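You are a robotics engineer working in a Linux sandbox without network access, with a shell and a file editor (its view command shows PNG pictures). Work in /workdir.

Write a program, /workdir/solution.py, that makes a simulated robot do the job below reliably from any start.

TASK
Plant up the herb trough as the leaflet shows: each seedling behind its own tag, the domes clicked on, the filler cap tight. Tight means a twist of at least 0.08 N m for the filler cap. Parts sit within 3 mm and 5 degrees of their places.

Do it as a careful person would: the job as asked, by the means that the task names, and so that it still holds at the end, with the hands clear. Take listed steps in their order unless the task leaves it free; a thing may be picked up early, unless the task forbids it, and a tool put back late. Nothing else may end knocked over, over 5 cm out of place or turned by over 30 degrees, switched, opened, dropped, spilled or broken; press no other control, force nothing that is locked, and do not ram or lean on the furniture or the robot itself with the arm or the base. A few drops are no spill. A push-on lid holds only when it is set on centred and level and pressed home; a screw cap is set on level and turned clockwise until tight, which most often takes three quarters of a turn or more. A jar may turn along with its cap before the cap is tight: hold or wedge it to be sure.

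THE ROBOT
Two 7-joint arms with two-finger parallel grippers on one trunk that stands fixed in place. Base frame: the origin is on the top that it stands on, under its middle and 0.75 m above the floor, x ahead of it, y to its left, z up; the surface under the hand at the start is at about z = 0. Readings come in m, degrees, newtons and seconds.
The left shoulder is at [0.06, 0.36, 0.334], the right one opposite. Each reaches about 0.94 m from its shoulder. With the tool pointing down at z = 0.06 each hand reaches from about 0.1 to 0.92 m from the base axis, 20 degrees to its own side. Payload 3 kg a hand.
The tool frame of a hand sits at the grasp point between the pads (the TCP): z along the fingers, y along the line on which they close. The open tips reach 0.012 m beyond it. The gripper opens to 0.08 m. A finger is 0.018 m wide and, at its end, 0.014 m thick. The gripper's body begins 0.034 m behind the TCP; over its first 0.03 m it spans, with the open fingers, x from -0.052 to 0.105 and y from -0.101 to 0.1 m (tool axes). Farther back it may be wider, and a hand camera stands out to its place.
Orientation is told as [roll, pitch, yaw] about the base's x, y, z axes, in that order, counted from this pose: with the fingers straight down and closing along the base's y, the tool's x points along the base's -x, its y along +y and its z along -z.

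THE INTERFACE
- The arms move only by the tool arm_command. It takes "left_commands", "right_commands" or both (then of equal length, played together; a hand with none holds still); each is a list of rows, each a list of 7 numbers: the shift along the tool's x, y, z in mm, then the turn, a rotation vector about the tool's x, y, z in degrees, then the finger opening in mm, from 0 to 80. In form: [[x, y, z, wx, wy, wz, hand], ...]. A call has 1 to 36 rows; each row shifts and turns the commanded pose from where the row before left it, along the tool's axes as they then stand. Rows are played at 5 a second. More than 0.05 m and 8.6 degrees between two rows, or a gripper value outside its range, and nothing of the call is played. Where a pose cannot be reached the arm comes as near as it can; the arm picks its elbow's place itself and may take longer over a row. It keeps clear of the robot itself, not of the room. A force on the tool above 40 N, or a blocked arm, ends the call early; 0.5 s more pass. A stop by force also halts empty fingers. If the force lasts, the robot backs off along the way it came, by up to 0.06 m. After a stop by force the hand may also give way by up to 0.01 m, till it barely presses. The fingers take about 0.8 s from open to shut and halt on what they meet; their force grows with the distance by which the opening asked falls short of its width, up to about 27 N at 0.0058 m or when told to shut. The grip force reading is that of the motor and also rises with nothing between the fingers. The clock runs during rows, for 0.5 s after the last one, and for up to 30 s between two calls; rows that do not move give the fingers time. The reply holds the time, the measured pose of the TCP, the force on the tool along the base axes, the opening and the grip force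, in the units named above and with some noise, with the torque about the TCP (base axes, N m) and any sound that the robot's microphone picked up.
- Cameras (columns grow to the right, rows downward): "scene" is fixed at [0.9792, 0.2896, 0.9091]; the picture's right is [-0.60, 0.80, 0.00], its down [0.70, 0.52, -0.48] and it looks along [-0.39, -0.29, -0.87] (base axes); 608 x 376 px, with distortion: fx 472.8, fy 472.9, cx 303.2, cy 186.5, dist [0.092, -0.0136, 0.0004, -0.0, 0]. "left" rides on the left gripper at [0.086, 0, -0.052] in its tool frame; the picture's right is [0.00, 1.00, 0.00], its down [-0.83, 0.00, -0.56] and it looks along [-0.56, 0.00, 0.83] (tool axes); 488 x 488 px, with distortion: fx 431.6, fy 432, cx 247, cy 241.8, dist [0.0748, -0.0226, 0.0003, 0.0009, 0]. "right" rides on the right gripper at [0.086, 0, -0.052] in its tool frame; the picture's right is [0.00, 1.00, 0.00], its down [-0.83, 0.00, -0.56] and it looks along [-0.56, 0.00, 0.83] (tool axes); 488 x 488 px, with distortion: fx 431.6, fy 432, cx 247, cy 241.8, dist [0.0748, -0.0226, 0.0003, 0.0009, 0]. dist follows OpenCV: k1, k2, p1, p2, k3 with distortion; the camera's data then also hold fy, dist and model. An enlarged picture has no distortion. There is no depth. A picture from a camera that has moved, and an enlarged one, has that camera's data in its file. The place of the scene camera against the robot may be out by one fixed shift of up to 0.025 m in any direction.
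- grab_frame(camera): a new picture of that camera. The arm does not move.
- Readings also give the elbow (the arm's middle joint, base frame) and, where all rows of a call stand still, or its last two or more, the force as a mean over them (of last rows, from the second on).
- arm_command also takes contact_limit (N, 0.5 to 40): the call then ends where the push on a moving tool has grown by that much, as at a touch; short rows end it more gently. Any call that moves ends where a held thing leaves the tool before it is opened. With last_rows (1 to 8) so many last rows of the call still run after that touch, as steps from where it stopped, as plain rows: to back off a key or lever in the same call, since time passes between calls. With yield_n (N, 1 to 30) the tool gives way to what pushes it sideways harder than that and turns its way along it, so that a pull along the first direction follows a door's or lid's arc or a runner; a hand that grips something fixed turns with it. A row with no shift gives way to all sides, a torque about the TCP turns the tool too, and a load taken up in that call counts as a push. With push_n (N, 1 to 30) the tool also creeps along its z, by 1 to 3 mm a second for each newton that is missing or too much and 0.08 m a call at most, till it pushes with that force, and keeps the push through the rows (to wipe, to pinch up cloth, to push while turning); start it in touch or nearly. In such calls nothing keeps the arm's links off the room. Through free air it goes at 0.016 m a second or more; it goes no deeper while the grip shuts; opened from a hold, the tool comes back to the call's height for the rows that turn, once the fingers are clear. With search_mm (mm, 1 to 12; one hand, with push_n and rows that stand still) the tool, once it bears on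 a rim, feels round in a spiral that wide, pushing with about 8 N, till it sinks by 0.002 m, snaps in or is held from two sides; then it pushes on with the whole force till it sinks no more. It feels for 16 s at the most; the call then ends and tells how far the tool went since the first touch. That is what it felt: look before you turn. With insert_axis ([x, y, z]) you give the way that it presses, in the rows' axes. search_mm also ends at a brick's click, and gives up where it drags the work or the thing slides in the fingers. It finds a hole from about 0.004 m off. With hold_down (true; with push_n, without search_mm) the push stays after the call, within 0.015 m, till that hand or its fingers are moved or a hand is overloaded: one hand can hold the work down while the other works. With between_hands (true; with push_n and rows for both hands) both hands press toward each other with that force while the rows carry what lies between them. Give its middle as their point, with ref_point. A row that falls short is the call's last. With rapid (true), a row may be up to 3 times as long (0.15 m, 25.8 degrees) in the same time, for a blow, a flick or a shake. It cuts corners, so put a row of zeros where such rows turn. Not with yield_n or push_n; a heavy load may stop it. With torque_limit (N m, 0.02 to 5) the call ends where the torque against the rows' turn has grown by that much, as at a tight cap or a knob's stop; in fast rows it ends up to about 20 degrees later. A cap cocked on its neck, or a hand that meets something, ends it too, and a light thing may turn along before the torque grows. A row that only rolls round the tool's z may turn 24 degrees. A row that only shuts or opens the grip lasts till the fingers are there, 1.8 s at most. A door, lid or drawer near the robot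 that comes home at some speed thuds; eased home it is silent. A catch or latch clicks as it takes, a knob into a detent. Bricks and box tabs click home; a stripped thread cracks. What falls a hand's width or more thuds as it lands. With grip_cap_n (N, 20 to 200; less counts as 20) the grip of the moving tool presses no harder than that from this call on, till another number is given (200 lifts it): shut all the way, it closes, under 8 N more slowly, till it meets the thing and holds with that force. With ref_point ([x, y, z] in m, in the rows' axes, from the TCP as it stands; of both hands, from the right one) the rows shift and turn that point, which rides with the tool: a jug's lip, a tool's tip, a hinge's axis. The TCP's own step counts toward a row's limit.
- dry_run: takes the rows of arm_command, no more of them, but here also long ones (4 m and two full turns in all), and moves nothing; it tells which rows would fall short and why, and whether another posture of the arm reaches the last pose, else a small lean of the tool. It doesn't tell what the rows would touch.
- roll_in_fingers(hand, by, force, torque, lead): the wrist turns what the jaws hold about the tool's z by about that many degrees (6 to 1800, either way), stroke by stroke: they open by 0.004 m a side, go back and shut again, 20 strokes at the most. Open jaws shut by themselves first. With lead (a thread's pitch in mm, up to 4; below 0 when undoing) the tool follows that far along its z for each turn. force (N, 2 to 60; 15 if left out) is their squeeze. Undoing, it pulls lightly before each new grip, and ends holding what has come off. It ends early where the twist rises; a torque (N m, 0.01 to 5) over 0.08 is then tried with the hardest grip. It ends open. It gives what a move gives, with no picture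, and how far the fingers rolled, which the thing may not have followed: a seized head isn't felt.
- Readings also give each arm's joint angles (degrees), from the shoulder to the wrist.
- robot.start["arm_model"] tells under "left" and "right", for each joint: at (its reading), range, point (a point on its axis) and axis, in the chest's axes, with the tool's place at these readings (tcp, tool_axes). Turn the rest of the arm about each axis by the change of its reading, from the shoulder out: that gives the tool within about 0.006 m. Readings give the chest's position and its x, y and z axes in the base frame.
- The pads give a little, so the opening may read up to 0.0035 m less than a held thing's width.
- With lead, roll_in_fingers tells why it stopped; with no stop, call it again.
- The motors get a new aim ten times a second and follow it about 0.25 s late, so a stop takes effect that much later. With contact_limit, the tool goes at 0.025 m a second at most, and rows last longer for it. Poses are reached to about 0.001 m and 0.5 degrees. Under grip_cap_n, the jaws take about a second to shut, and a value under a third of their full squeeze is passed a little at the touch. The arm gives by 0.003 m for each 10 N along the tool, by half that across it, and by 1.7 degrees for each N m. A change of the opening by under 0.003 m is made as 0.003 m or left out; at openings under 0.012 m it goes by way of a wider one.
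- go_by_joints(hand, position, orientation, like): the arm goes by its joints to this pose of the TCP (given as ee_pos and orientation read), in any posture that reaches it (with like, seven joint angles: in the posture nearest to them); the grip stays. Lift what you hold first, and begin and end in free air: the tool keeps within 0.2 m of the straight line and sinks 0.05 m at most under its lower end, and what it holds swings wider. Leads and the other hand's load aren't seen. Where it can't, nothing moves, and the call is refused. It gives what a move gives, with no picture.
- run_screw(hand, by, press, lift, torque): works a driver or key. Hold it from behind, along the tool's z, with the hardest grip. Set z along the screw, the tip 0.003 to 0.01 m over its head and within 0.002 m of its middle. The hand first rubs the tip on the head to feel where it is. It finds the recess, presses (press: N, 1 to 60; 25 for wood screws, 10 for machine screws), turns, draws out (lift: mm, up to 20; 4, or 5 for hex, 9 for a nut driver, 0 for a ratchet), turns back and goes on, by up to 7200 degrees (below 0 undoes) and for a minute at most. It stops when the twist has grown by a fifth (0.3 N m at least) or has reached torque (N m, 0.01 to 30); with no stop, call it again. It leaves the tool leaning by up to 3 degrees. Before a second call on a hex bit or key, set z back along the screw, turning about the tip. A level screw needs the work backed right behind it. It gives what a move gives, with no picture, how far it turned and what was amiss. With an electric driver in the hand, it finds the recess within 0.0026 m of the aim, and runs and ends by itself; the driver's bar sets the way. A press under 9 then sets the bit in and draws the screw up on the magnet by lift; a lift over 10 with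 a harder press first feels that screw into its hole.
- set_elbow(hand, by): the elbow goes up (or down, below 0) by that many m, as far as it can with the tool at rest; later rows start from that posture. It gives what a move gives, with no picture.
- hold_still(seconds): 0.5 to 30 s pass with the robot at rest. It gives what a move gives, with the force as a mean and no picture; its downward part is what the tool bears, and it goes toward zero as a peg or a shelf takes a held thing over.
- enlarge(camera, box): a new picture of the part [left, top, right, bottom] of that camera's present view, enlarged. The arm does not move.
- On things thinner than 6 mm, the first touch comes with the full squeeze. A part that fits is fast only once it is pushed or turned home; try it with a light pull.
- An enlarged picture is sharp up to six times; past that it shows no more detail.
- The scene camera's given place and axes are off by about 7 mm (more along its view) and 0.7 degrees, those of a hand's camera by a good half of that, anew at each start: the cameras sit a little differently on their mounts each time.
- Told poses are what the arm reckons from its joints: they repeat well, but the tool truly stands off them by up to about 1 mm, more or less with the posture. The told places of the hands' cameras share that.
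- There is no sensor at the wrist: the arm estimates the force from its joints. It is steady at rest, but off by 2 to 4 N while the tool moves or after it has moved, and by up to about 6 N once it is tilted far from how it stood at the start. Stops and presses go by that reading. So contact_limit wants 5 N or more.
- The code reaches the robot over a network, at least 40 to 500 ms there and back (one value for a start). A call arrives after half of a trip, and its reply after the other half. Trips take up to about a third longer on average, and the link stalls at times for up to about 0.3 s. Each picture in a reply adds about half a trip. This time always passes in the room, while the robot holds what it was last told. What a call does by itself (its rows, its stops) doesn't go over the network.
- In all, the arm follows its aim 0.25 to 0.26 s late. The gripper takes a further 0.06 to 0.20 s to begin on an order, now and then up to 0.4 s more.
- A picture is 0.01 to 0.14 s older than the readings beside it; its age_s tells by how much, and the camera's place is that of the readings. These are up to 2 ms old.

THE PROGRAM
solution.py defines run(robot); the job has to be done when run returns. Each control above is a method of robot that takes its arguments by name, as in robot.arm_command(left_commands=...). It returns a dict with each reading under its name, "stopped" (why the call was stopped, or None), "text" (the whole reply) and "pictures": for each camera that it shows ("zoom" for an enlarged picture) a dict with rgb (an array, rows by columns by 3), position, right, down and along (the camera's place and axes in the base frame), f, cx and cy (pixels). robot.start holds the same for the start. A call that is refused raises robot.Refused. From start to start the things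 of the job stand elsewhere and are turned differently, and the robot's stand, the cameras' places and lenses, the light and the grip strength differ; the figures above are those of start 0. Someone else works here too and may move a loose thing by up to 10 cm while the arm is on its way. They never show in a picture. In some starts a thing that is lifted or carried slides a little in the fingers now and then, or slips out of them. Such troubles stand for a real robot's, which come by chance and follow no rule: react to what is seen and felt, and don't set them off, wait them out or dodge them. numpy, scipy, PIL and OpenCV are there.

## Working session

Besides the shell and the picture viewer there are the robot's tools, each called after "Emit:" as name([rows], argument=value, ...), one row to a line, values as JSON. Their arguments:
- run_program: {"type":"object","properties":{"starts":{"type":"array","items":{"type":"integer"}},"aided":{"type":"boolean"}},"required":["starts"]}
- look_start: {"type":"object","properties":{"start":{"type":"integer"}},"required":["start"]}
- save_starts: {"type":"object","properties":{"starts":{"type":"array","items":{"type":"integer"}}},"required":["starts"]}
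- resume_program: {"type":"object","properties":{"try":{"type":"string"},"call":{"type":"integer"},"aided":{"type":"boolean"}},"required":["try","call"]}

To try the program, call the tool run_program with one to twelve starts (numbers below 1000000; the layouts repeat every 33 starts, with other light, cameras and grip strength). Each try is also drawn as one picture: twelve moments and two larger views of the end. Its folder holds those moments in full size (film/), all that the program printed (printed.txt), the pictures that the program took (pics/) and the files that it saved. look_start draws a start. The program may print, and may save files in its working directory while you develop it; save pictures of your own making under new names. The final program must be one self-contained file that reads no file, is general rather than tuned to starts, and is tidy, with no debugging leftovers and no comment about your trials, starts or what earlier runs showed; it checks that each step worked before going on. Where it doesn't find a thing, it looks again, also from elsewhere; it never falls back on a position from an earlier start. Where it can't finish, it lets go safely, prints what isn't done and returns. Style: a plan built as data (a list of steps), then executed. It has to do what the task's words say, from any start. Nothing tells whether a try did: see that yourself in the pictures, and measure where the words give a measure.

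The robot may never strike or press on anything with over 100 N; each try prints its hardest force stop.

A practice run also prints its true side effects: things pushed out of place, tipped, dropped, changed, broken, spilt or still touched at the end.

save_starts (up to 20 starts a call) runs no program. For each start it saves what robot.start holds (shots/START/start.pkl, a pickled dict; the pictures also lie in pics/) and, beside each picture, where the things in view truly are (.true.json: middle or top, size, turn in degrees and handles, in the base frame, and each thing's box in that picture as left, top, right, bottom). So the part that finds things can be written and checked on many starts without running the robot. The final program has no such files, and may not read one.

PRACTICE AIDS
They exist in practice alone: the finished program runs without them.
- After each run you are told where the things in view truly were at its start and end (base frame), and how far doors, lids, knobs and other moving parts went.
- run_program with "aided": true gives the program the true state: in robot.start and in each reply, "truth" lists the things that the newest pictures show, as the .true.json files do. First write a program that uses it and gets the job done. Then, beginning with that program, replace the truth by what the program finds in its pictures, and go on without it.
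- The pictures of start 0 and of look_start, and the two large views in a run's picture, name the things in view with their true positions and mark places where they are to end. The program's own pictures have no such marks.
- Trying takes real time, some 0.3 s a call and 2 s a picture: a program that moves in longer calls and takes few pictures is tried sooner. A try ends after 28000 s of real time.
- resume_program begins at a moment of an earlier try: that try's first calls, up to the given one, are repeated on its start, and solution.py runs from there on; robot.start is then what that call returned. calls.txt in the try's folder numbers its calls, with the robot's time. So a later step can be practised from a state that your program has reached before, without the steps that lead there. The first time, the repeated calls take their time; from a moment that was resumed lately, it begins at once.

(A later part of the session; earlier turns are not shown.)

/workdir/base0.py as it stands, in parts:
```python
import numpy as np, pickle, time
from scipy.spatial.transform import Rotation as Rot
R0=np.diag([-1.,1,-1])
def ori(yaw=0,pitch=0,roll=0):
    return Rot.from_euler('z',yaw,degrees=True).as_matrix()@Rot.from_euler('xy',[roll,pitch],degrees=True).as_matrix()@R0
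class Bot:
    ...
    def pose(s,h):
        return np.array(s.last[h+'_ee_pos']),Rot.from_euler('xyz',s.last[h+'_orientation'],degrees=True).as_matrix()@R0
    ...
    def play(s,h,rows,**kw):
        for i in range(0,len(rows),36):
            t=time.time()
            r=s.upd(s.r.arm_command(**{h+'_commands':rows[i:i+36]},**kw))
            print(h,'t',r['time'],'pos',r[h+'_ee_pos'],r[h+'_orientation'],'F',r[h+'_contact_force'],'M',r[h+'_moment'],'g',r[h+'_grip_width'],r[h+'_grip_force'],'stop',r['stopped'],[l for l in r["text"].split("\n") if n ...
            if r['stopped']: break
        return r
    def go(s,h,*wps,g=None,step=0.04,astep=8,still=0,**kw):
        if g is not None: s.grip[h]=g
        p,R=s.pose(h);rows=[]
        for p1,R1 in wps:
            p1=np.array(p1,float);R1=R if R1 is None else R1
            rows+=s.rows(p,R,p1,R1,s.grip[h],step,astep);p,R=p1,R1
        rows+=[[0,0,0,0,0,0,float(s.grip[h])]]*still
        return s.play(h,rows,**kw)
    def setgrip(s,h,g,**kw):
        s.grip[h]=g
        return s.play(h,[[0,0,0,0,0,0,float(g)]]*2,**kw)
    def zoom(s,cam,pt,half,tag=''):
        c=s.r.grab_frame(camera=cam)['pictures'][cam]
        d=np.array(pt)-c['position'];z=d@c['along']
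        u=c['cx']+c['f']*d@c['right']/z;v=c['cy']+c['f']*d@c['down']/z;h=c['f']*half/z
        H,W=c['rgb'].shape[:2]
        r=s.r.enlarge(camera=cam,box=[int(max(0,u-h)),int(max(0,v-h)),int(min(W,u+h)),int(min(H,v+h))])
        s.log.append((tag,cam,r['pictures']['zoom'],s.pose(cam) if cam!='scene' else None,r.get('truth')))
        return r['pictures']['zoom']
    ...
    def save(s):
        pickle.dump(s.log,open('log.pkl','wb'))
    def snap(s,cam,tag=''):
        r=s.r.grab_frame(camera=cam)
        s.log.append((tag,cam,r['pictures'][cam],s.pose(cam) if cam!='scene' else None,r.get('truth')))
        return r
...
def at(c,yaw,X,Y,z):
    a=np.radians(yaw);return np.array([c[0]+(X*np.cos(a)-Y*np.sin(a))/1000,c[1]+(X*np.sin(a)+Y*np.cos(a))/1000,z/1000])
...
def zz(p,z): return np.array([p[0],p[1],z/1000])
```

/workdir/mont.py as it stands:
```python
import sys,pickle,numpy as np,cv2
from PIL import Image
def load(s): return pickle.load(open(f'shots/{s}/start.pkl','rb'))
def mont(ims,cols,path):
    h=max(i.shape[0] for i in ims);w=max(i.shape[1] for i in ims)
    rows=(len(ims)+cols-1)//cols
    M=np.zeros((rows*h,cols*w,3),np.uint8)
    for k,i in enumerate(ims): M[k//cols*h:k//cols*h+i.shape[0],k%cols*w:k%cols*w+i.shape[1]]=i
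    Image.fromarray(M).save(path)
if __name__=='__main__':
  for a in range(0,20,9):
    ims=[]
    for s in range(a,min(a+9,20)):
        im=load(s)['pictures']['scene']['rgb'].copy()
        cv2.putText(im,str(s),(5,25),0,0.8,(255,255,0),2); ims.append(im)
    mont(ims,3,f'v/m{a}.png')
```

View /workdir/v/a.png

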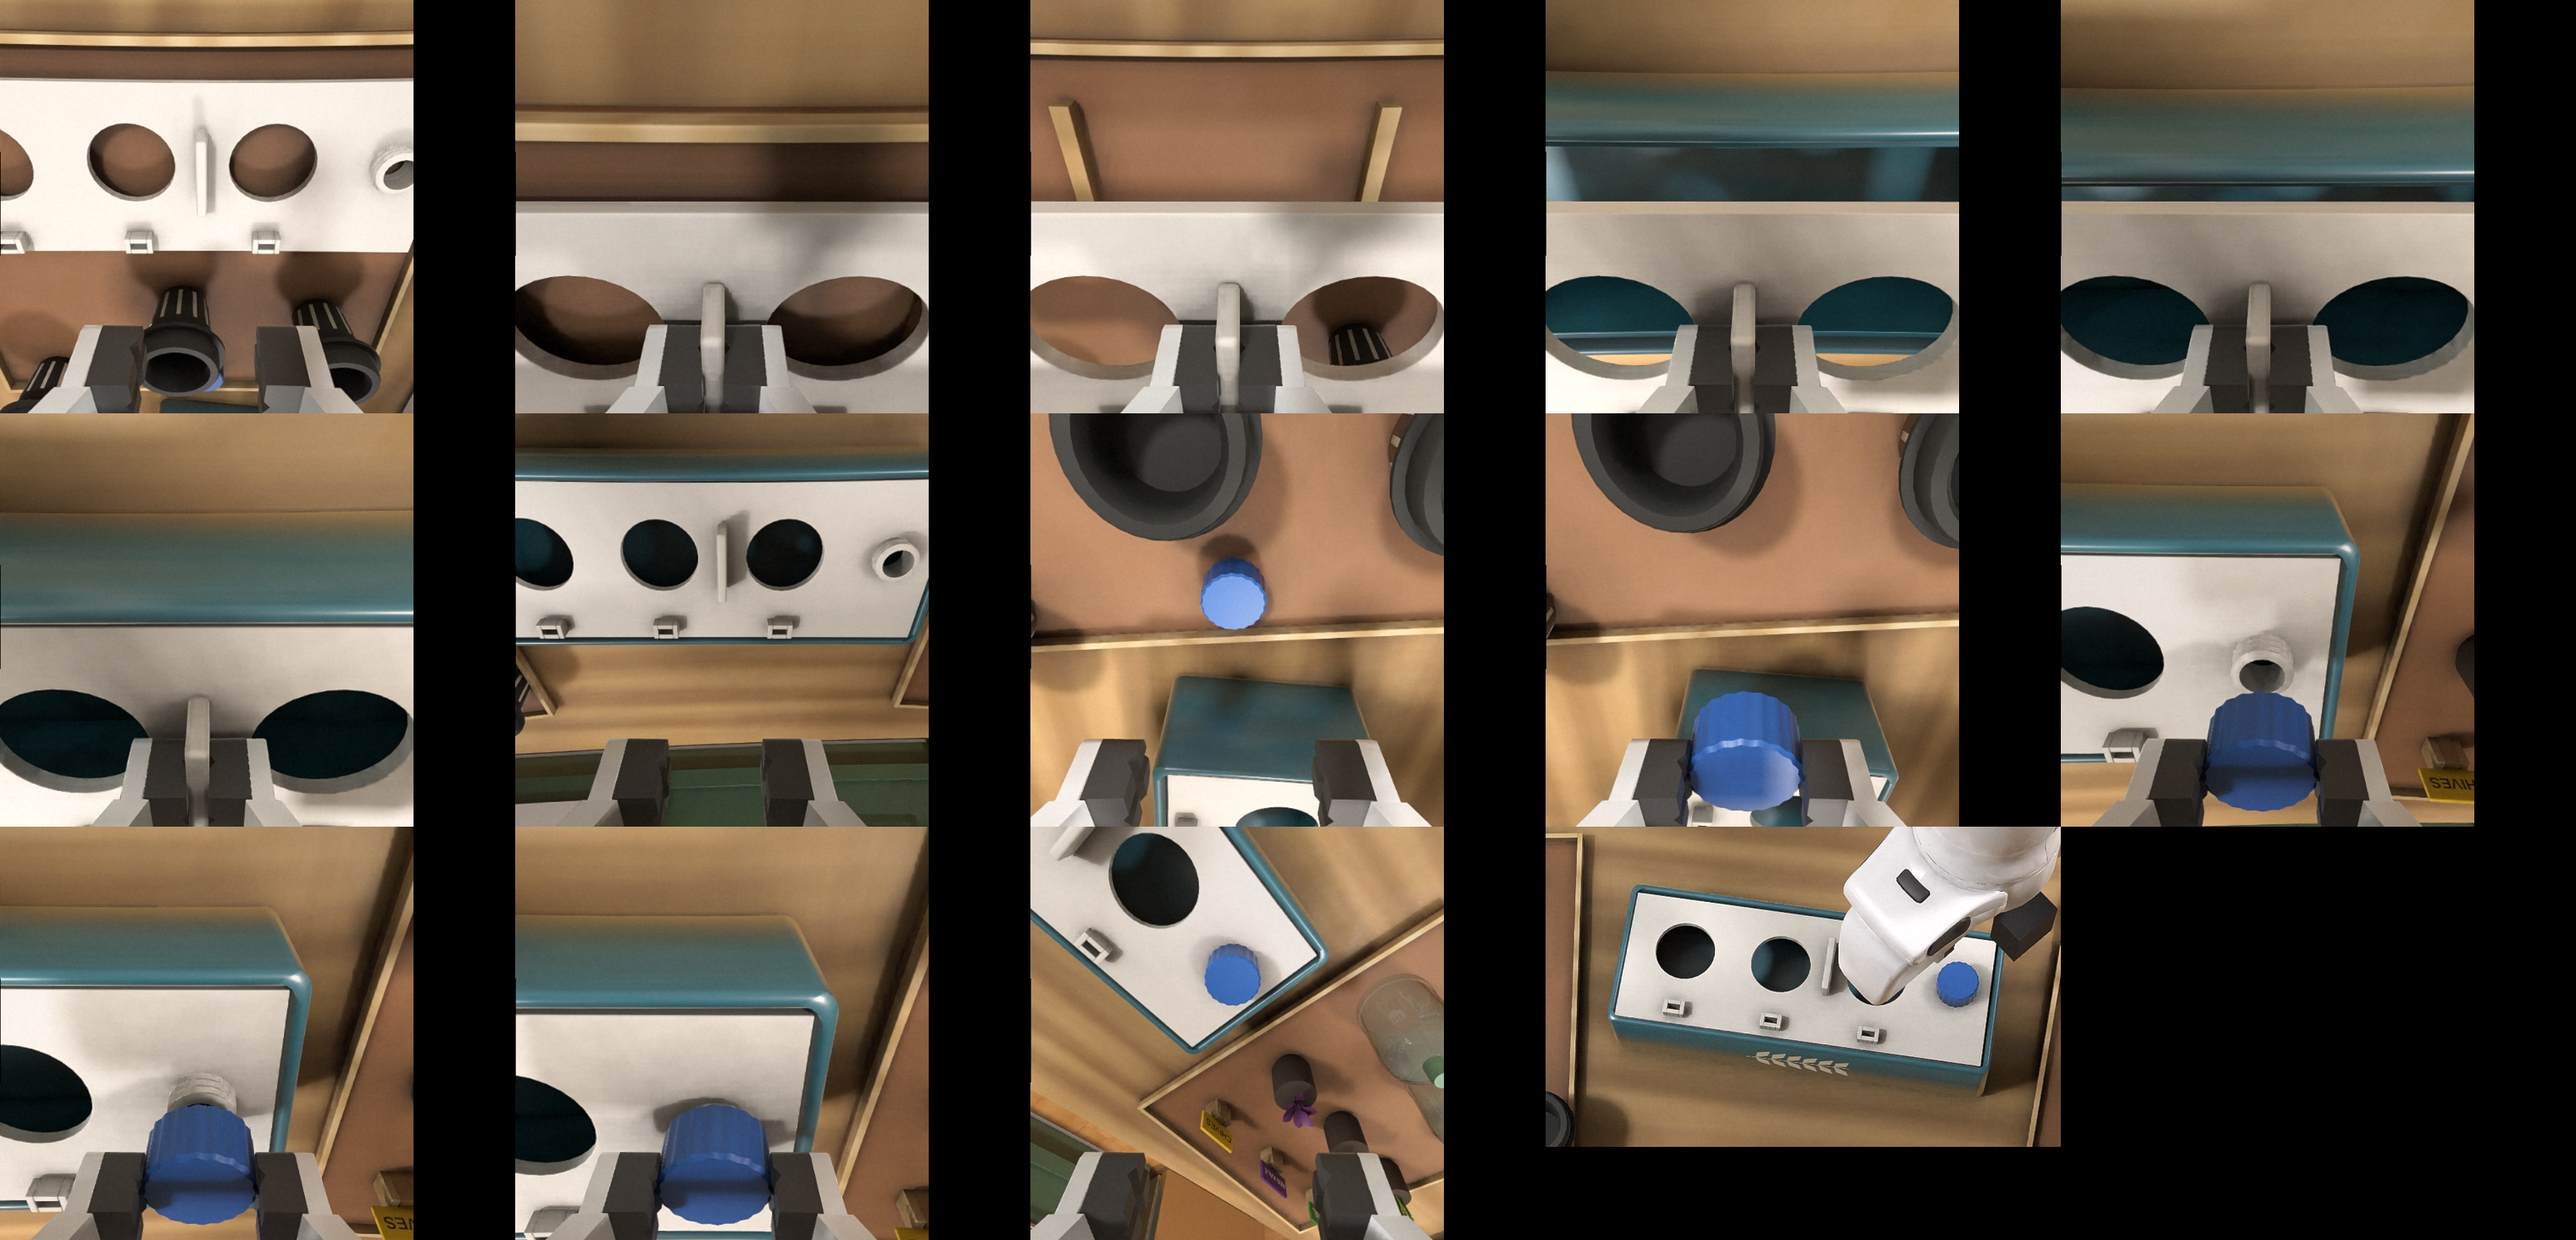

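```bash
cd /workdir; tail -5 runs/007_start3/calls.txt | cut -c1-150
python - <<'E'
s=open('base0.py').read()
s=s.replace("import numpy as np, pickle, time","import numpy as np, pickle, time\n_f=open('log.txt','w')\ndef print(*a): _f.write(' '.join(map(str,a))+'\\n');_f.flush()")
s=s.replace("'stop',r['stopped'],","").replace('[l for l in r["text"]','[l[:110] for l in r["text"]')
open('base0.py','w').write(s)
E
cat base0.py > solution.py; cat >> solution.py <<'E'
def show(r,*names):
    print([(t['name'],t['centre'],t['yaw'],t['tilt'],t['foot_top_z']) for t in r['truth'] if any(n in t['name'] for n in names) and t['centre'][2]>.05])
def run(robot):
  b=Bot(robot);h='right'
  try:
    tc,ty=[0.457,-0.048],84
    for c,X in zip([[0.574,-0.235],[0.478,-0.318],[0.384,-0.311]],[50,-20,-90]):
        b.go(h,(zz(b.pose(h)[0],150),None),(zz(c,140),ori(50)),g=66,still=2);b.snap(h,'pot hover')
        b.go(h,(zz(c,61),None),step=.02,still=1);b.setgrip(h,0)
        b.go(h,(zz(c,150),None),step=.02,still=1)
        q=at(tc,ty,X,8,76)
        b.go(h,(zz(q,150),ori(ty-90+57)),step=.03,still=2);b.snap(h,'pot over')
        b.go(h,(zz(q,100),ori(ty-90+57)),step=.02,still=2)
        b.go(h,(zz(q,68),None),step=.004,contact_limit=6);b.snap(h,'pot in')
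        b.setgrip(h,56);b.go(h,(zz(q,160),None),still=1)
    show(b.snap(h,'pots'),'pot')
    b.go(h,([.5,-.4,.25],ori()))
    h='left'
    for k,(c,X) in enumerate(zip([[0.511,0.174],[0.536,0.343],[0.523,0.258]],[50,-20,-90])):
        b.go(h,(zz(b.pose(h)[0],170),None),(zz(c,140),ori(-8)),g=50,still=2);b.snap(h,'seed hover')
        b.go(h,(zz(c,46),None),step=.02,still=1)
        if k==0:
            for g in(33,32,31,30,28):
                b.setgrip(h,g);b.setgrip(h,42)
        b.setgrip(h,0 if k==1 else 30,grip_cap_n=20)
        b.go(h,(zz(c,150),None),step=.02,still=1)
        q=at(tc,ty,X,8,76)
        b.go(h,(zz(q,150),ori(ty-90-60)),step=.03,still=2);b.snap(h,'seed over')
        b.go(h,(zz(q,120),ori(ty-90-60)),step=.02,still=2)
        b.go(h,(zz(q,86),None),step=.004,contact_limit=6);b.snap(h,'seed in')
        b.setgrip(h,40);b.go(h,(zz(q,170),None),still=1)
    show(b.snap(h,'seeds'),'pot','seed')
    b.zoom('scene',tc+[.06],0.12)
  finally: b.save()
E
```

```text
29 87.4 s roll_in_fingers
30 89.0 s arm_command
31 89.2 s grab_frame
32 89.5 s grab_frame
33 89.8 s enlarge
```

Emit:
resume_program(try="runs/007_start3", call=30, aided=true)

```text
start 3: the program ran to its end; ended at 226 s after 87 calls; force stops 0; side effects: herb chives broken; picture: runs/008_start3/film.png
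truly, at the start (base frame, m): herb trough middle [0.456, -0.047, 0.031], turned 84.0 degrees; pot deck middle [0.484, -0.424, 0.025], turned -177.0 degrees; wick pot middle [0.574, -0.235, 0.032], turned 152.0 degrees; basil seedling middle [0.523, 0.258, 0.036], turned 82.0 degrees; basil tag middle [0.615, 0.331, 0.025], turned 82.0 degrees; wick pot middle [0.478, -0.318, 0.032], turned 93.0 degrees; chive seedling middle [0.536, 0.343, 0.038], turned 82.0 degrees; chive tag middle [0.59, 0.163, 0.025], turned 82.0 degrees; wick pot middle [0.384, -0.311, 0.032], turned -94.0 degrees; red kale seedling middle [0.511, 0.174, 0.035], turned 82.0 degrees; red kale tag middle [0.602, 0.247, 0.025], turned 82.0 degrees; filler cap middle [0.459, -0.249, 0.013], turned 128.0 degrees; clear dome middle [0.417, 0.188, 0.047], turned 82.0 degrees; clear dome middle [0.429, 0.272, 0.047], turned 82.0 degrees; clear dome middle [0.442, 0.356, 0.047], turned 82.0 degrees; parts tray middle [0.513, 0.26, 0.012], turned 82.0 degrees
truly, at the end (base frame, m): herb trough middle [0.456, -0.047, 0.031], turned 84.0 degrees; pot deck middle [0.456, -0.048, 0.067], turned 84.0 degrees; wick pot middle [0.453, 0.002, 0.048], turned 154.0 degrees; basil seedling middle [0.439, -0.137, 0.079], turned 24.0 degrees; basil tag middle [0.615, 0.331, 0.025], turned 82.0 degrees; wick pot middle [0.446, -0.068, 0.048], turned 95.0 degrees; chive seedling middle [0.439, -0.072, 0.082], turned 27.0 degrees; chive tag middle [0.59, 0.163, 0.025], turned 82.0 degrees; wick pot middle [0.439, -0.137, 0.048], turned -92.0 degrees; red kale seedling middle [0.454, 0.002, 0.078], turned 23.0 degrees; red kale tag middle [0.602, 0.247, 0.025], turned 82.0 degrees; filler cap middle [0.46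, 0.06, 0.069], turned -147.0 degrees; clear dome middle [0.417, 0.188, 0.047], turned 82.0 degrees; clear dome middle [0.429, 0.272, 0.047], turned 82.0 degrees; clear dome middle [0.442, 0.356, 0.047], turned 82.0 degrees; parts tray middle [0.48, -0.354, 0.007], turned 93.0 degrees
```

```bash
cd /workdir; cut -c1-260 runs/008_start3/log.txt | sed -n '5,8p;25,80p'; python - <<'E'
import pickle
from mont import mont
L=pickle.load(open('runs/008_start3/log.pkl','rb'))
mont([L[i][2]['rgb'][:,:488] for i in (0,1,2,5,9,10,11,12,14,15,19,20)],4,'v/a.png')
E
```

```text
right t 100.5 pos [0.4537, 0.0027, 0.1498] [0.2, 0.2, 51.0] F [1.0, -1.2, -1.1] M [0.06, 0.15, 0.0] g 0.0479 33.8 []
right t 102.5 pos [0.4544, 0.0019, 0.0997] [-0.1, 0.0, 51.0] F [1.1, -0.1, -0.5] M [-0.18, 0.14, 0.15] g 0.0479 34.3 []
right t 104.8 pos [0.4544, 0.0033, 0.0758] [-0.1, 0.0, 51.0] F [-1.6, -1.0, -0.5] M [0.0, -0.15, 0.1] g 0.0479 33.3 ['stopped in row 8 (right hand): the force on the tool changed by as much as was asked; the commanded pose now l']
right t 106.4 pos [0.4544, 0.0032, 0.0758] [-0.1, 0.0, 51.0] F [-1.3, -0.9, -0.7] M [-0.01, -0.13, 0.1] g 0.0558 0.0 []
right t 143.1 pos [0.4402, -0.1364, 0.0773] [-0.1, -0.1, 51.1] F [0.6, 0.1, 0.9] M [-0.31, 0.08, 0.11] g 0.0488 34.1 ['stopped in row 8 (right hand): the force on the tool changed by as much as was asked; the commanded pose now l']
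right t 144.8 pos [0.4398, -0.1367, 0.0771] [-0.1, -0.1, 51.1] F [1.0, 0.1, -0.9] M [-0.21, 0.13, 0.13] g 0.0556 0.1 []
right t 146.3 pos [0.4396, -0.1365, 0.1597] [-0.1, -0.1, 51.1] F [-1.7, -2.6, 0.2] M [0.23, 0.0, 0.03] g 0.0556 0.1 []
[('pot deck', [0.457, -0.048, 0.067], 84.0, 0, [0.056, 0.078])]
right t 149.2 pos [0.4994, -0.4009, 0.2504] [0.1, 0.0, -0.3] F [-0.4, 0.0, -0.6] M [-0.04, 0.01, 0.03] g 0.0556 0.1 []
left t 152.6 pos [0.5113, 0.1743, 0.1399] [-0.2, 0.1, -7.9] F [1.3, 1.4, 1.2] M [0.06, -0.02, 0.17] g 0.05 0.1 []
left t 154.8 pos [0.5112, 0.1745, 0.0457] [-0.2, 0.1, -7.9] F [0.8, 1.4, 0.9] M [-0.04, 0.1, 0.11] g 0.05 0.0 []
left t 156.1 pos [0.5112, 0.1745, 0.0457] [-0.2, 0.1, -7.8] F [0.8, 1.5, 0.9] M [-0.03, 0.11, 0.11] g 0.0331 0.6 []
left t 157.5 pos [0.5112, 0.1745, 0.0456] [-0.2, 0.1, -7.8] F [0.8, 1.5, 0.9] M [-0.04, 0.11, 0.11] g 0.0421 0.1 []
left t 158.9 pos [0.5112, 0.1744, 0.0456] [-0.2, 0.1, -7.8] F [0.9, 1.4, 1.1] M [-0.04, 0.11, 0.11] g 0.0304 1.7 []
left t 160.4 pos [0.5111, 0.1745, 0.0455] [-0.2, 0.1, -7.8] F [0.8, 1.5, 0.9] M [-0.04, 0.1, 0.12] g 0.0425 0.2 []
left t 162.3 pos [0.5112, 0.1744, 0.0455] [-0.2, 0.1, -7.8] F [1.0, 1.3, 1.3] M [-0.04, 0.1, 0.12] g 0.0302 1.8 []
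left t 163.7 pos [0.5111, 0.1744, 0.0455] [-0.2, 0.1, -7.8] F [0.8, 1.5, 0.9] M [-0.04, 0.11, 0.12] g 0.0421 0.0 []
left t 165.0 pos [0.5111, 0.1743, 0.0455] [-0.2, 0.1, -7.8] F [0.9, 1.4, 1.1] M [-0.05, 0.11, 0.11] g 0.0281 4.4 ['stopped in row 2 (left hand): the held thing left the tool; the commanded pose is now the measured one']
left t 166.1 pos [0.5111, 0.1744, 0.0454] [-0.2, 0.1, -7.8] F [0.9, 1.5, 0.9] M [-0.04, 0.11, 0.11] g 0.0421 0.0 []
left t 167.4 pos [0.5111, 0.1743, 0.0456] [-0.2, 0.1, -7.8] F [1.1, 1.3, 1.4] M [-0.05, 0.12, 0.11] g 0.029 3.1 []
left t 168.8 pos [0.5111, 0.1743, 0.0455] [-0.2, 0.1, -7.8] F [0.9, 1.6, 0.9] M [-0.05, 0.12, 0.12] g 0.0419 0.1 []
left t 170.3 pos [0.5111, 0.1743, 0.0455] [-0.2, 0.1, -7.8] F [1.0, 1.4, 1.2] M [-0.05, 0.12, 0.11] g 0.0304 1.9 []
left t 172.4 pos [0.5112, 0.174, 0.1504] [-0.2, 0.1, -7.8] F [3.4, 0.6, -0.4] M [0.04, 0.31, -0.08] g 0.0304 2.3 []
left t 175.2 pos [0.4545, 0.003, 0.1493] [-0.1, 0.0, -66.1] F [2.4, 0.7, -1.8] M [0.08, 0.35, 0.03] g 0.0304 2.3 []
left t 177.0 pos [0.4535, 0.0021, 0.1202] [-0.1, 0.0, -66.0] F [0.6, 1.7, 1.3] M [0.01, 0.01, 0.09] g 0.0304 1.7 []
left t 179.5 pos [0.4546, 0.0024, 0.0867] [-0.1, -0.1, -66.1] F [-0.2, 1.0, 3.2] M [-0.07, 0.07, 0.28] g 0.0306 1.5 []
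left t 181.2 pos [0.4546, 0.0026, 0.0863] [0.0, 0.0, -66.0] F [0.3, 2.0, 1.7] M [-0.1, 0.02, 0.19] g 0.0403 0.0 []
left t 182.7 pos [0.4544, 0.0023, 0.1694] [0.0, 0.0, -66.0] F [1.7, 1.2, 0.3] M [-0.04, 0.23, 0.26] g 0.0403 0.1 []
left t 186.0 pos [0.5364, 0.3432, 0.1409] [0.1, 0.0, -8.1] F [0.6, 1.2, 1.2] M [-0.11, 0.09, 0.11] g 0.0504 0.1 []
left t 188.2 pos [0.5359, 0.3426, 0.0461] [0.1, 0.0, -8.2] F [1.8, 0.6, 1.0] M [-0.17, 0.26, 0.12] g 0.0504 0.0 []
left t 190.6 pos [0.5359, 0.3427, 0.0463] [0.1, 0.0, -8.2] F [1.5, 0.6, 1.9] M [-0.16, 0.27, 0.13] g 0.0214 17.4 []
left t 192.7 pos [0.536, 0.3429, 0.1502] [0.1, -0.1, -8.2] F [1.9, 1.9, -1.5] M [-0.11, 0.26, -0.05] g 0.0173 16.6 []
left t 196.6 pos [0.4476, -0.0672, 0.1498] [-0.3, -0.1, -65.6] F [1.4, 2.1, -0.3] M [-0.24, 0.17, -0.03] g 0.0173 17.7 []
left t 198.4 pos [0.4475, -0.0669, 0.1197] [0.4, 0.2, -66.1] F [0.4, 0.9, 0.0] M [-0.08, 0.07, -0.07] g 0.0173 17.9 []
left t 200.9 pos [0.4473, -0.0675, 0.089] [0.3, 0.1, -66.1] F [-0.3, 1.9, 3.0] M [-0.07, 0.03, 0.25] g 0.0173 16.9 []
left t 203.2 pos [0.4471, -0.0677, 0.089] [0.3, 0.1, -66.1] F [0.1, 1.4, -1.1] M [-0.07, -0.01, 0.26] g 0.0401 0.1 []
left t 204.7 pos [0.4464, -0.0662, 0.1677] [0.3, 0.1, -66.1] F [1.6, 1.0, -0.3] M [-0.07, -0.02, -0.12] g 0.0401 0.1 []
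left t 207.8 pos [0.5237, 0.2579, 0.1399] [-0.3, -0.1, -8.1] F [1.8, 0.8, -0.8] M [-0.1, 0.17, 0.01] g 0.0502 0.1 []
left t 210.1 pos [0.5231, 0.2582, 0.0457] [-0.2, -0.1, -8.2] F [2.2, 1.8, -0.2] M [-0.26, 0.22, 0.06] g 0.0502 0.1 []
left t 211.8 pos [0.5231, 0.2583, 0.0458] [-0.3, -0.1, -8.1] F [2.2, 1.7, -0.1] M [-0.26, 0.22, 0.06] g 0.0295 2.0 ['stopped in row 2 (left hand): the held thing left the tool; the commanded pose is now the measured one']
left t 213.9 pos [0.5225, 0.2585, 0.1502] [-0.2, -0.1, -8.1] F [1.6, 2.1, -0.4] M [-0.14, 0.33, 0.11] g 0.0295 2.3 []
left t 217.8 pos [0.4395, -0.1365, 0.1501] [-0.1, -0.3, -66.2] F [1.3, 1.2, -0.2] M [-0.04, 0.05, 0.11] g 0.0295 2.4 []
left t 219.6 pos [0.4397, -0.1367, 0.12] [0.0, 0.2, -66.2] F [2.1, 1.4, -0.2] M [-0.16, 0.11, 0.12] g 0.0295 2.1 []
left t 222.1 pos [0.4398, -0.137, 0.0873] [0.0, 0.2, -66.2] F [1.4, 1.4, 3.3] M [0.0, -0.03, 0.15] g 0.0295 2.3 []
left t 223.8 pos [0.4399, -0.1365, 0.0864] [0.0, 0.2, -65.9] F [1.0, 1.3, 4.1] M [0.1, -0.01, 0.09] g 0.0396 0.3 []
left t 225.3 pos [0.4396, -0.1371, 0.17] [0.0, 0.2, -65.9] F [0.1, 1.3, -1.6] M [-0.08, -0.04, 0.01] g 0.0396 0.0 []
[('pot deck', [0.456, -0.048, 0.067], 84.0, 0, [0.056, 0.078]), ('basil seedling', [0.439, -0.137, 0.079], 24.0, 0, [0.048, 0.11]), ('chive seedling', [0.439, -0.072, 0.082], 27.0, 24, [0.044, 0.12]), ('red kale seedling', [0.454, 0.002, 0.078], 23.0, 0, [0.04
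```

View /workdir/v/a.png

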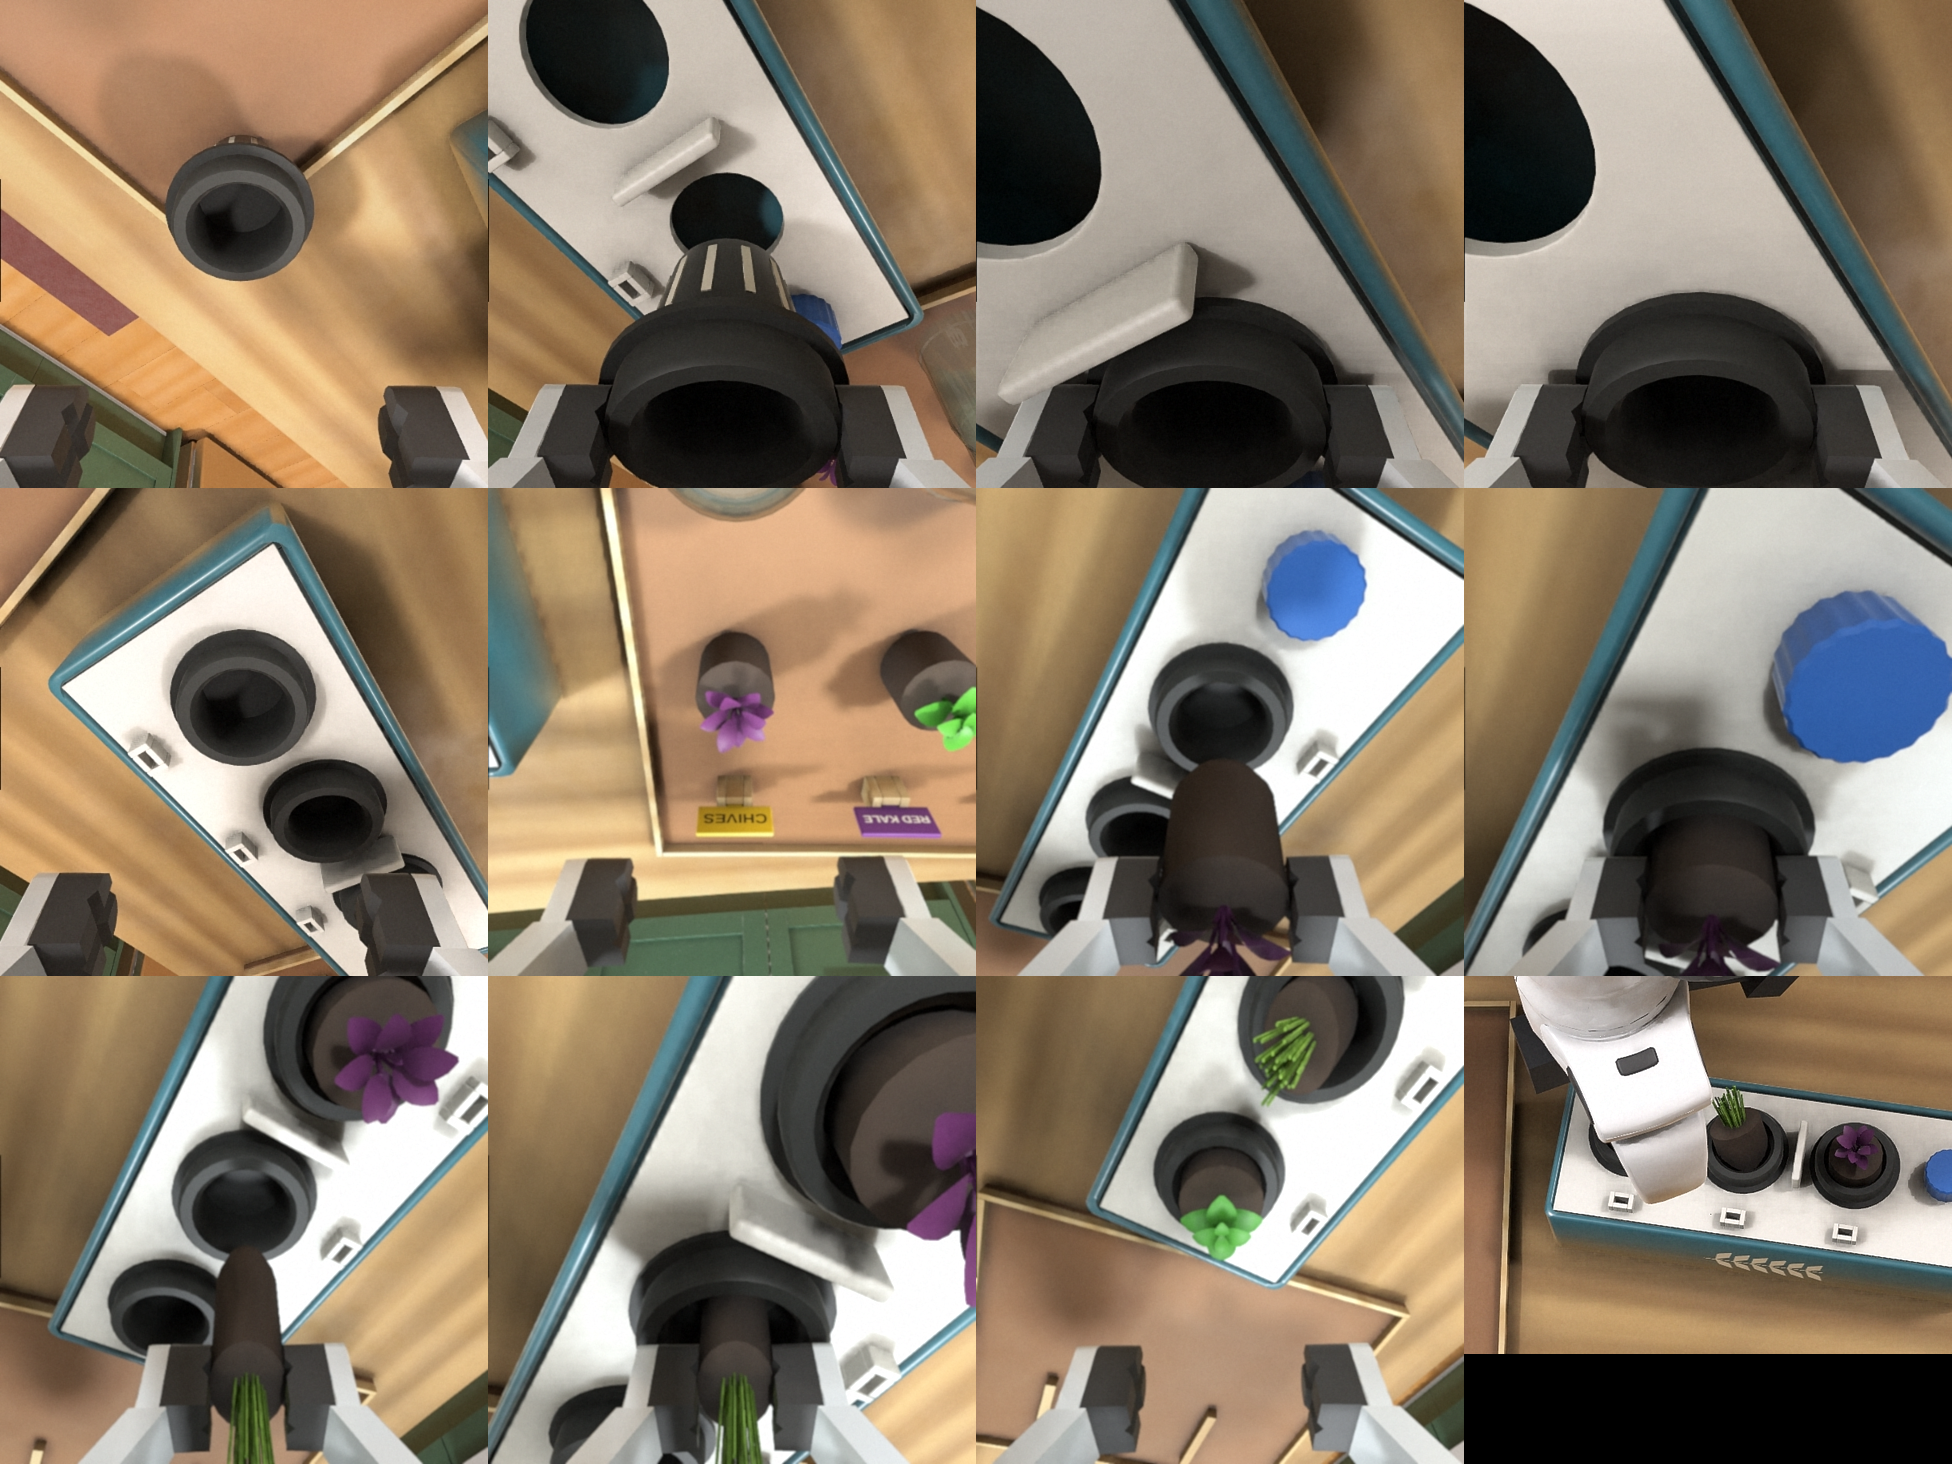

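```bash
cd /workdir; tail -5 runs/008_start3/calls.txt | cut -c1-150
cat base0.py > solution.py; cat >> solution.py <<'E'
def show(r,*names):
    print([(t['name'],t['centre'],t['yaw'],t['tilt'],t['foot_top_z']) for t in r['truth'] if any(n in t['name'] for n in names) and t['centre'][2]>.06])
def run(robot):
  b=Bot(robot);h='left'
  try:
    tc,ty=[0.456,-0.048],84
    for k,(c,X) in enumerate(zip([[0.602,0.247],[0.59,0.163],[0.615,0.331]],[50,-20,-90])):
        b.go(h,(zz(b.pose(h)[0],170),None),(zz(c,120),ori(-98)),g=20,still=2);b.snap(h,'tag hover')
        b.go(h,(zz(c,45),None),step=.02,still=1)
        b.setgrip(h,0,grip_cap_n=200)
        b.go(h,(zz(c,160),None),step=.02,still=1)
        q=at(tc,ty,X,-38,76)
        b.go(h,(zz(q,150),ori(ty-180)),step=.03,still=2);b.snap(h,'tag over')
        b.go(h,(zz(q,125),ori(ty-180)),step=.02,still=2)
        b.go(h,(zz(q,111),ori(ty-180)),step=.02,still=2);b.snap(h,'tag near')
        b.go(h,(zz(q,90),None),step=.002,contact_limit=6);b.snap(h,'tag in')
        if b.pose(h)[0][2]>.102:
            b.play(h,[[0,0,0,0,0,0,0]]*5,push_n=8,search_mm=3)
        b.setgrip(h,14);b.go(h,(zz(q,170),None),still=1)
        show(b.snap(h,'tags'),'tag','deck')
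    for k,(c,X) in enumerate(zip([[0.417,0.188],[0.429,0.272]],[50,-90])):
        b.go(h,(zz(b.pose(h)[0],200),None),(zz(c,160),ori(-8)),g=40,still=2);b.snap(h,'dome hover')
        b.go(h,(zz(c,88),None),step=.02,still=1)
        b.setgrip(h,0)
        b.go(h,(zz(c,215),None),step=.03,still=1)
        q=at(tc,ty,X,8,76)
        b.go(h,(zz(q,215),ori(ty-90)),step=.03,still=2);b.snap(h,'dome over')
        b.go(h,(zz(q,180),ori(ty-90)),step=.02,still=2)
        b.go(h,(zz(q,162),ori(ty-90)),step=.02,still=2);b.snap(h,'dome near')
        b.go(h,(zz(q,140),None),step=.002,contact_limit=6);b.snap(h,'dome on')
        for i in range(5):
            b.play(h,[[0,0,1,0,0,0,0]]*2+[[0,0,0,0,0,0,0]]*3)
            if b.last['left_contact_force'][2]>26: break
        b.setgrip(h,30);b.go(h,(zz(q,220),None),still=1)
        show(b.snap(h,'domes'),'dome')
  finally: b.save()
E
```

```text
113 223.8 s arm_command
114 225.3 s arm_command
115 225.5 s grab_frame
116 225.8 s grab_frame
117 226.1 s enlarge
```

Emit:
resume_program(try="runs/008_start3", call=84, aided=true)

```text
start 3: the program ran to its end; ended at 300 s after 85 calls; force stops 0; side effects: herb kale broken; picture: runs/009_start3/film.png
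truly, at the start (base frame, m): herb trough middle [0.456, -0.047, 0.031], turned 84.0 degrees; pot deck middle [0.484, -0.424, 0.025], turned -177.0 degrees; wick pot middle [0.574, -0.235, 0.032], turned 152.0 degrees; basil seedling middle [0.523, 0.258, 0.036], turned 82.0 degrees; basil tag middle [0.615, 0.331, 0.025], turned 82.0 degrees; wick pot middle [0.478, -0.318, 0.032], turned 93.0 degrees; chive seedling middle [0.536, 0.343, 0.038], turned 82.0 degrees; chive tag middle [0.59, 0.163, 0.025], turned 82.0 degrees; wick pot middle [0.384, -0.311, 0.032], turned -94.0 degrees; red kale seedling middle [0.511, 0.174, 0.035], turned 82.0 degrees; red kale tag middle [0.602, 0.247, 0.025], turned 82.0 degrees; filler cap middle [0.459, -0.249, 0.013], turned 128.0 degrees; clear dome middle [0.417, 0.188, 0.047], turned 82.0 degrees; clear dome middle [0.429, 0.272, 0.047], turned 82.0 degrees; clear dome middle [0.442, 0.356, 0.047], turned 82.0 degrees; parts tray middle [0.513, 0.26, 0.012], turned 82.0 degrees
truly, at the end (base frame, m): herb trough middle [0.456, -0.047, 0.031], turned 84.0 degrees; pot deck middle [0.456, -0.048, 0.067], turned 84.0 degrees; wick pot middle [0.453, 0.003, 0.048], turned -129.0 degrees; basil seedling middle [0.525, 0.257, 0.036], turned 82.0 degrees; basil tag middle [0.485, -0.142, 0.07], turned 84.0 degrees; wick pot middle [0.446, -0.067, 0.048], turned 97.0 degrees; chive seedling middle [0.536, 0.342, 0.038], turned 82.0 degrees; chive tag middle [0.492, -0.072, 0.07], turned 83.0 degrees; wick pot middle [0.439, -0.137, 0.048], turned -92.0 degrees; red kale seedling middle [0.587, 0.037, 0.009], turned -32.0 degrees; red kale tag middle [0.634, 0.244, 0.007], turned 86.0 degrees; filler cap middle [0.459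, 0.06, 0.069], turned -147.0 degrees; clear dome middle [0.446, -0.067, 0.098], turned -149.0 degrees; clear dome middle [0.452, -0.137, 0.109], turned 88.0 degrees; clear dome middle [0.442, 0.355, 0.047], turned 82.0 degrees; parts tray middle [0.48, -0.354, 0.007], turned 93.0 degrees
```

```bash
cd /workdir; cut -c1-230 runs/009_start3/log.txt | sed -n '1,4p;16,80p' | sed 's/left t//; s/stopped in row/SIR/'; python - <<'E'
import pickle
from mont import mont
L=pickle.load(open('runs/009_start3/log.pkl','rb'))
print([l[0] for l in L])
mont([L[i][2]['rgb'][:,:488] for i in (5,6,7,8,14,15,16,17,18,19,23,24)],4,'v/a.png')
E
```

```text
 178.2 pos [0.603, 0.2476, 0.1202] [0.1, -0.3, -98.1] F [0.2, 1.8, -0.4] M [-0.12, 0.01, -0.04] g 0.0223 10.3 []
 180.8 pos [0.6062, 0.2452, 0.0555] [0.9, -0.1, -98.1] F [5.1, 0.3, 21.3] M [-0.02, 0.25, 0.19] g 0.0238 19.2 []
 181.9 pos [0.607, 0.2458, 0.0544] [0.7, -0.3, -98.2] F [9.1, -0.7, 18.1] M [-0.03, 0.22, 0.06] g 0.0193 28.1 []
 184.1 pos [0.5976, 0.2473, 0.1507] [0.2, -0.3, -98.1] F [0.3, 2.3, 0.8] M [-0.29, 0.12, -0.12] g 0.0135 27.0 []
 208.1 pos [0.4912, -0.0715, 0.1494] [0.4, 0.0, -96.1] F [1.2, 0.8, -1.4] M [-0.08, 0.17, 0.1] g 0.0022 33.5 []
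 209.9 pos [0.4916, -0.0722, 0.1249] [-0.1, -0.1, -96.1] F [2.7, 1.3, 0.1] M [-0.07, 0.27, 0.25] g 0.0022 33.7 []
 211.2 pos [0.4922, -0.0722, 0.1117] [-0.1, -0.1, -96.1] F [1.5, 1.7, -0.5] M [-0.08, 0.06, 0.1] g 0.0022 33.8 []
 214.5 pos [0.4922, -0.072, 0.0897] [-0.1, -0.1, -96.1] F [2.3, 2.4, 0.8] M [-0.05, 0.21, 0.25] g 0.0022 34.3 []
 216.1 pos [0.4921, -0.072, 0.0896] [-0.1, -0.1, -96.1] F [2.5, 2.2, 0.0] M [-0.07, 0.22, 0.25] g 0.014 0.1 []
 217.7 pos [0.4915, -0.0719, 0.17] [-0.2, -0.1, -96.1] F [1.2, 0.5, 0.3] M [0.0, -0.02, 0.08] g 0.014 0.1 []
[('pot deck', [0.456, -0.048, 0.067], 84.0, 0, [0.056, 0.078]), ('chive tag', [0.492, -0.072, 0.07], 84.0, 0, [0.051, 0.089])]
 221.7 pos [0.6138, 0.3316, 0.1211] [-0.2, 0.2, -97.9] F [1.9, 0.6, 0.7] M [0.03, 0.15, 0.17] g 0.0202 0.1 []
 223.7 pos [0.6149, 0.3306, 0.0442] [-0.2, 0.2, -97.9] F [2.3, 2.7, 0.0] M [-0.29, 0.14, 0.2] g 0.0202 0.1 []
 225.1 pos [0.6149, 0.3307, 0.0443] [-0.2, 0.2, -97.9] F [2.1, 2.2, 0.3] M [-0.35, 0.12, 0.26] g 0.0022 33.7 []
 227.2 pos [0.6142, 0.3311, 0.1601] [-0.2, 0.2, -97.9] F [2.5, 1.6, -0.9] M [-0.08, 0.2, 0.04] g 0.0022 34.1 []
 231.8 pos [0.4858, -0.1415, 0.1503] [0.1, -0.4, -95.9] F [2.1, 0.3, -0.1] M [0.01, 0.27, 0.1] g 0.0022 33.8 []
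 233.7 pos [0.4843, -0.1416, 0.1254] [0.1, 0.1, -95.9] F [2.2, 1.7, 1.0] M [-0.18, 0.03, 0.27] g 0.0022 33.8 []
 235.0 pos [0.4845, -0.1416, 0.1112] [0.1, 0.1, -95.9] F [3.3, 1.6, 0.6] M [-0.07, 0.3, 0.13] g 0.0022 33.9 []
 238.2 pos [0.485, -0.1416, 0.0904] [0.1, 0.1, -95.9] F [2.5, 2.1, 0.2] M [-0.2, 0.24, 0.2] g 0.0022 34.1 []
 239.9 pos [0.485, -0.1417, 0.0904] [0.1, 0.1, -95.9] F [2.6, 2.0, 0.3] M [-0.19, 0.24, 0.2] g 0.014 0.0 []
 241.2 pos [0.4839, -0.1413, 0.1699] [0.1, 0.1, -95.9] F [0.0, 1.7, -0.6] M [-0.18, 0.03, 0.02] g 0.014 0.0 []
[('pot deck', [0.456, -0.048, 0.067], 84.0, 0, [0.056, 0.078]), ('basil tag', [0.485, -0.141, 0.07], 84.0, 0, [0.051, 0.089]), ('chive tag', [0.492, -0.072, 0.07], 84.0, 0, [0.051, 0.089])]
 245.1 pos [0.4177, 0.1882, 0.1604] [0.0, 0.2, -8.0] F [1.4, -0.4, 1.3] M [0.01, 0.09, 0.01] g 0.0401 0.0 []
 247.1 pos [0.4174, 0.1873, 0.0884] [0.0, 0.2, -8.1] F [1.7, 0.6, 0.0] M [-0.09, 0.1, 0.03] g 0.0401 0.1 []
 248.6 pos [0.4174, 0.1874, 0.0884] [0.0, 0.2, -8.1] F [1.7, 0.6, 0.1] M [-0.08, 0.11, 0.03] g 0.0128 33.8 []
 250.6 pos [0.4171, 0.1881, 0.2146] [0.0, 0.2, -8.1] F [3.7, 1.7, -0.5] M [0.11, 0.4, 0.29] g 0.0128 33.7 []
 253.1 pos [0.4526, 0.0026, 0.2145] [0.2, 0.0, -6.3] F [-0.5, 3.2, -0.9] M [-0.18, -0.12, 0.02] g 0.0128 34.2 []
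 254.9 pos [0.4535, 0.0024, 0.1804] [0.2, 0.0, -5.8] F [2.3, 2.7, -0.3] M [-0.23, 0.08, 0.03] g 0.013 34.3 []
 256.2 pos [0.4538, 0.0028, 0.1625] [-0.3, -0.1, -5.8] F [1.6, 3.1, -0.9] M [-0.31, 0.22, 0.12] g 0.013 34.4 []
 258.4 pos [0.4542, 0.0024, 0.1564] [-0.3, -0.1, -5.8] F [0.4, 2.8, -0.2] M [-0.33, -0.08, 0.06] g 0.013 34.2 ['SIR 6 (left hand): the force on the tool changed by as much as was asked; the commanded pose now li']
 260.4 pos [0.4536, 0.0024, 0.155] [-0.3, -0.1, -5.8] F [0.8, 3.5, -0.1] M [-0.24, -0.04, 0.15] g 0.013 34.1 []
 262.1 pos [0.4536, 0.0024, 0.1529] [-0.3, -0.1, -5.8] F [0.5, 3.6, 0.0] M [-0.29, -0.17, 0.3] g 0.013 33.8 []
 263.8 pos [0.454, 0.0022, 0.1513] [-0.3, -0.1, -5.8] F [0.6, 3.2, 0.1] M [-0.23, -0.09, 0.28] g 0.013 33.7 []
 265.6 pos [0.4538, 0.0024, 0.1488] [-0.3, -0.1, -5.8] F [0.4, 2.7, -0.4] M [-0.18, -0.12, 0.22] g 0.013 33.7 []
 267.3 pos [0.4538, 0.0024, 0.1483] [-0.3, -0.2, -5.8] F [0.5, 1.7, 2.2] M [-0.17, 0.01, 0.28] g 0.013 34.1 []
 268.7 pos [0.4537, 0.0025, 0.1471] [-0.3, -0.2, -5.8] F [0.7, 1.3, -0.7] M [-0.11, -0.01, 0.15] g 0.0299 0.1 []
 270.0 pos [0.4525, 0.0021, 0.2204] [-0.3, -0.3, -5.8] F [0.7, -0.2, 0.8] M [0.03, -0.01, 0.1] g 0.0299 0.0 []
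[('clear dome', [0.454, 0.002, 0.106], 90.0, 0, [0.065, 0.148])]
 273.0 pos [0.4299, 0.2721, 0.1606] [0.2, 0.3, -7.9] F [0.9, 0.3, -0.5] M [0.0, 0.07, 0.12] g 0.04 0.0 []
 275.0 pos [0.4298, 0.2718, 0.0873] [0.2, 0.3, -7.9] F [-1.1, 0.8, 0.1] M [-0.1, -0.11, 0.13] g 0.04 0.1 []
 276.6 pos [0.4297, 0.2719, 0.0874] [0.1, 0.3, -8.4] F [-1.0, 0.4, 0.0] M [-0.05, -0.1, 0.13] g 0.0126 33.8 []
 278.5 pos [0.4276, 0.2725, 0.2146] [0.2, 0.3, -8.4] F [1.1, -1.0, -2.3] M [0.17, 0.13, 0.13] g 0.0126 33.9 []
 282.4 pos [0.4406, -0.1368, 0.2157] [-0.2, -0.1, -5.9] F [2.0, 0.9, -1.8] M [-0.18, 0.0, 0.02] g 0.0124 34.1 []
 284.2 pos [0.439, -0.1367, 0.1801] [-0.1, -0.1, -6.0] F [2.2, 1.7, -1.7] M [-0.04, -0.01, 0.27] g 0.0124 34.5 []
 285.6 pos [0.4384, -0.1363, 0.1629] [0.3, 0.0, -5.9] F [1.7, 0.6, -1.3] M [0.03, 0.1, 0.13] g 0.013 33.8 []
 287.4 pos [0.4389, -0.1364, 0.1604] [0.4, 0.0, -5.9] F [1.3, -0.3, -0.2] M [0.0, -0.03, 0.13] g 0.013 34.2 ['SIR 4 (left hand): the force on the tool changed by as much as was asked; the commanded pose now li']
 289.5 pos [0.4392, -0.1366, 0.1603] [0.4, 0.1, -6.0] F [1.2, 0.4, 3.8] M [0.04, 0.04, 0.12] g 0.013 33.9 []
 291.2 pos [0.4392, -0.1367, 0.1603] [0.4, 0.0, -5.9] F [2.0, 1.4, 7.6] M [0.06, 0.03, 0.11] g 0.013 33.8 []
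 292.9 pos [0.4405, -0.1371, 0.1601] [0.3, -0.1, -5.9] F [2.6, 2.4, 11.0] M [0.03, 0.05, 0.0] g 0.013 33.8 []
 294.6 pos [0.4405, -0.137, 0.1601] [0.2, -0.2, -5.9] F [3.4, 1.4, 12.6] M [-0.06, 0.07, 0.04] g 0.013 34.2 []
 296.4 pos [0.4414, -0.1368, 0.1597] [0.1, -0.3, -5.9] F [4.6, 2.1, 16.5] M [-0.04, 0.13, 0.1] g 0.013 33.0 []
 298.3 pos [0.4414, -0.1367, 0.1596] [0.2, -0.3, -5.9] F [1.6, 0.4, 0.4] M [0.11, 0.1, 0.28] g 0.0299 0.0 []
 299.7 pos [0.4365, -0.1363, 0.2107] [0.0, 0.0, -5.9] F [1.6, 2.1, -0.8] M [-0.27, 0.33, 0.0] g 0.0299 0.1 []
[('clear dome', [0.446, -0.067, 0.098], -149.0, 107, [0.046, 0.149]), ('clear dome', [0.452, -0.137, 0.109], 88.0, 15, [0.061, 0.157])]
['tag hover', 'tag over', 'tag near', 'tag in', 'tags', 'tag hover', 'tag over', 'tag near', 'tag in', 'tags', 'tag hover', 'tag over', 'tag near', 'tag in', 'tags', 'dome hover', 'dome over', 'dome near', 'dome on', 'domes', 'dome hover', 'dome over', 'dome near', 'dome on', 'domes']
```

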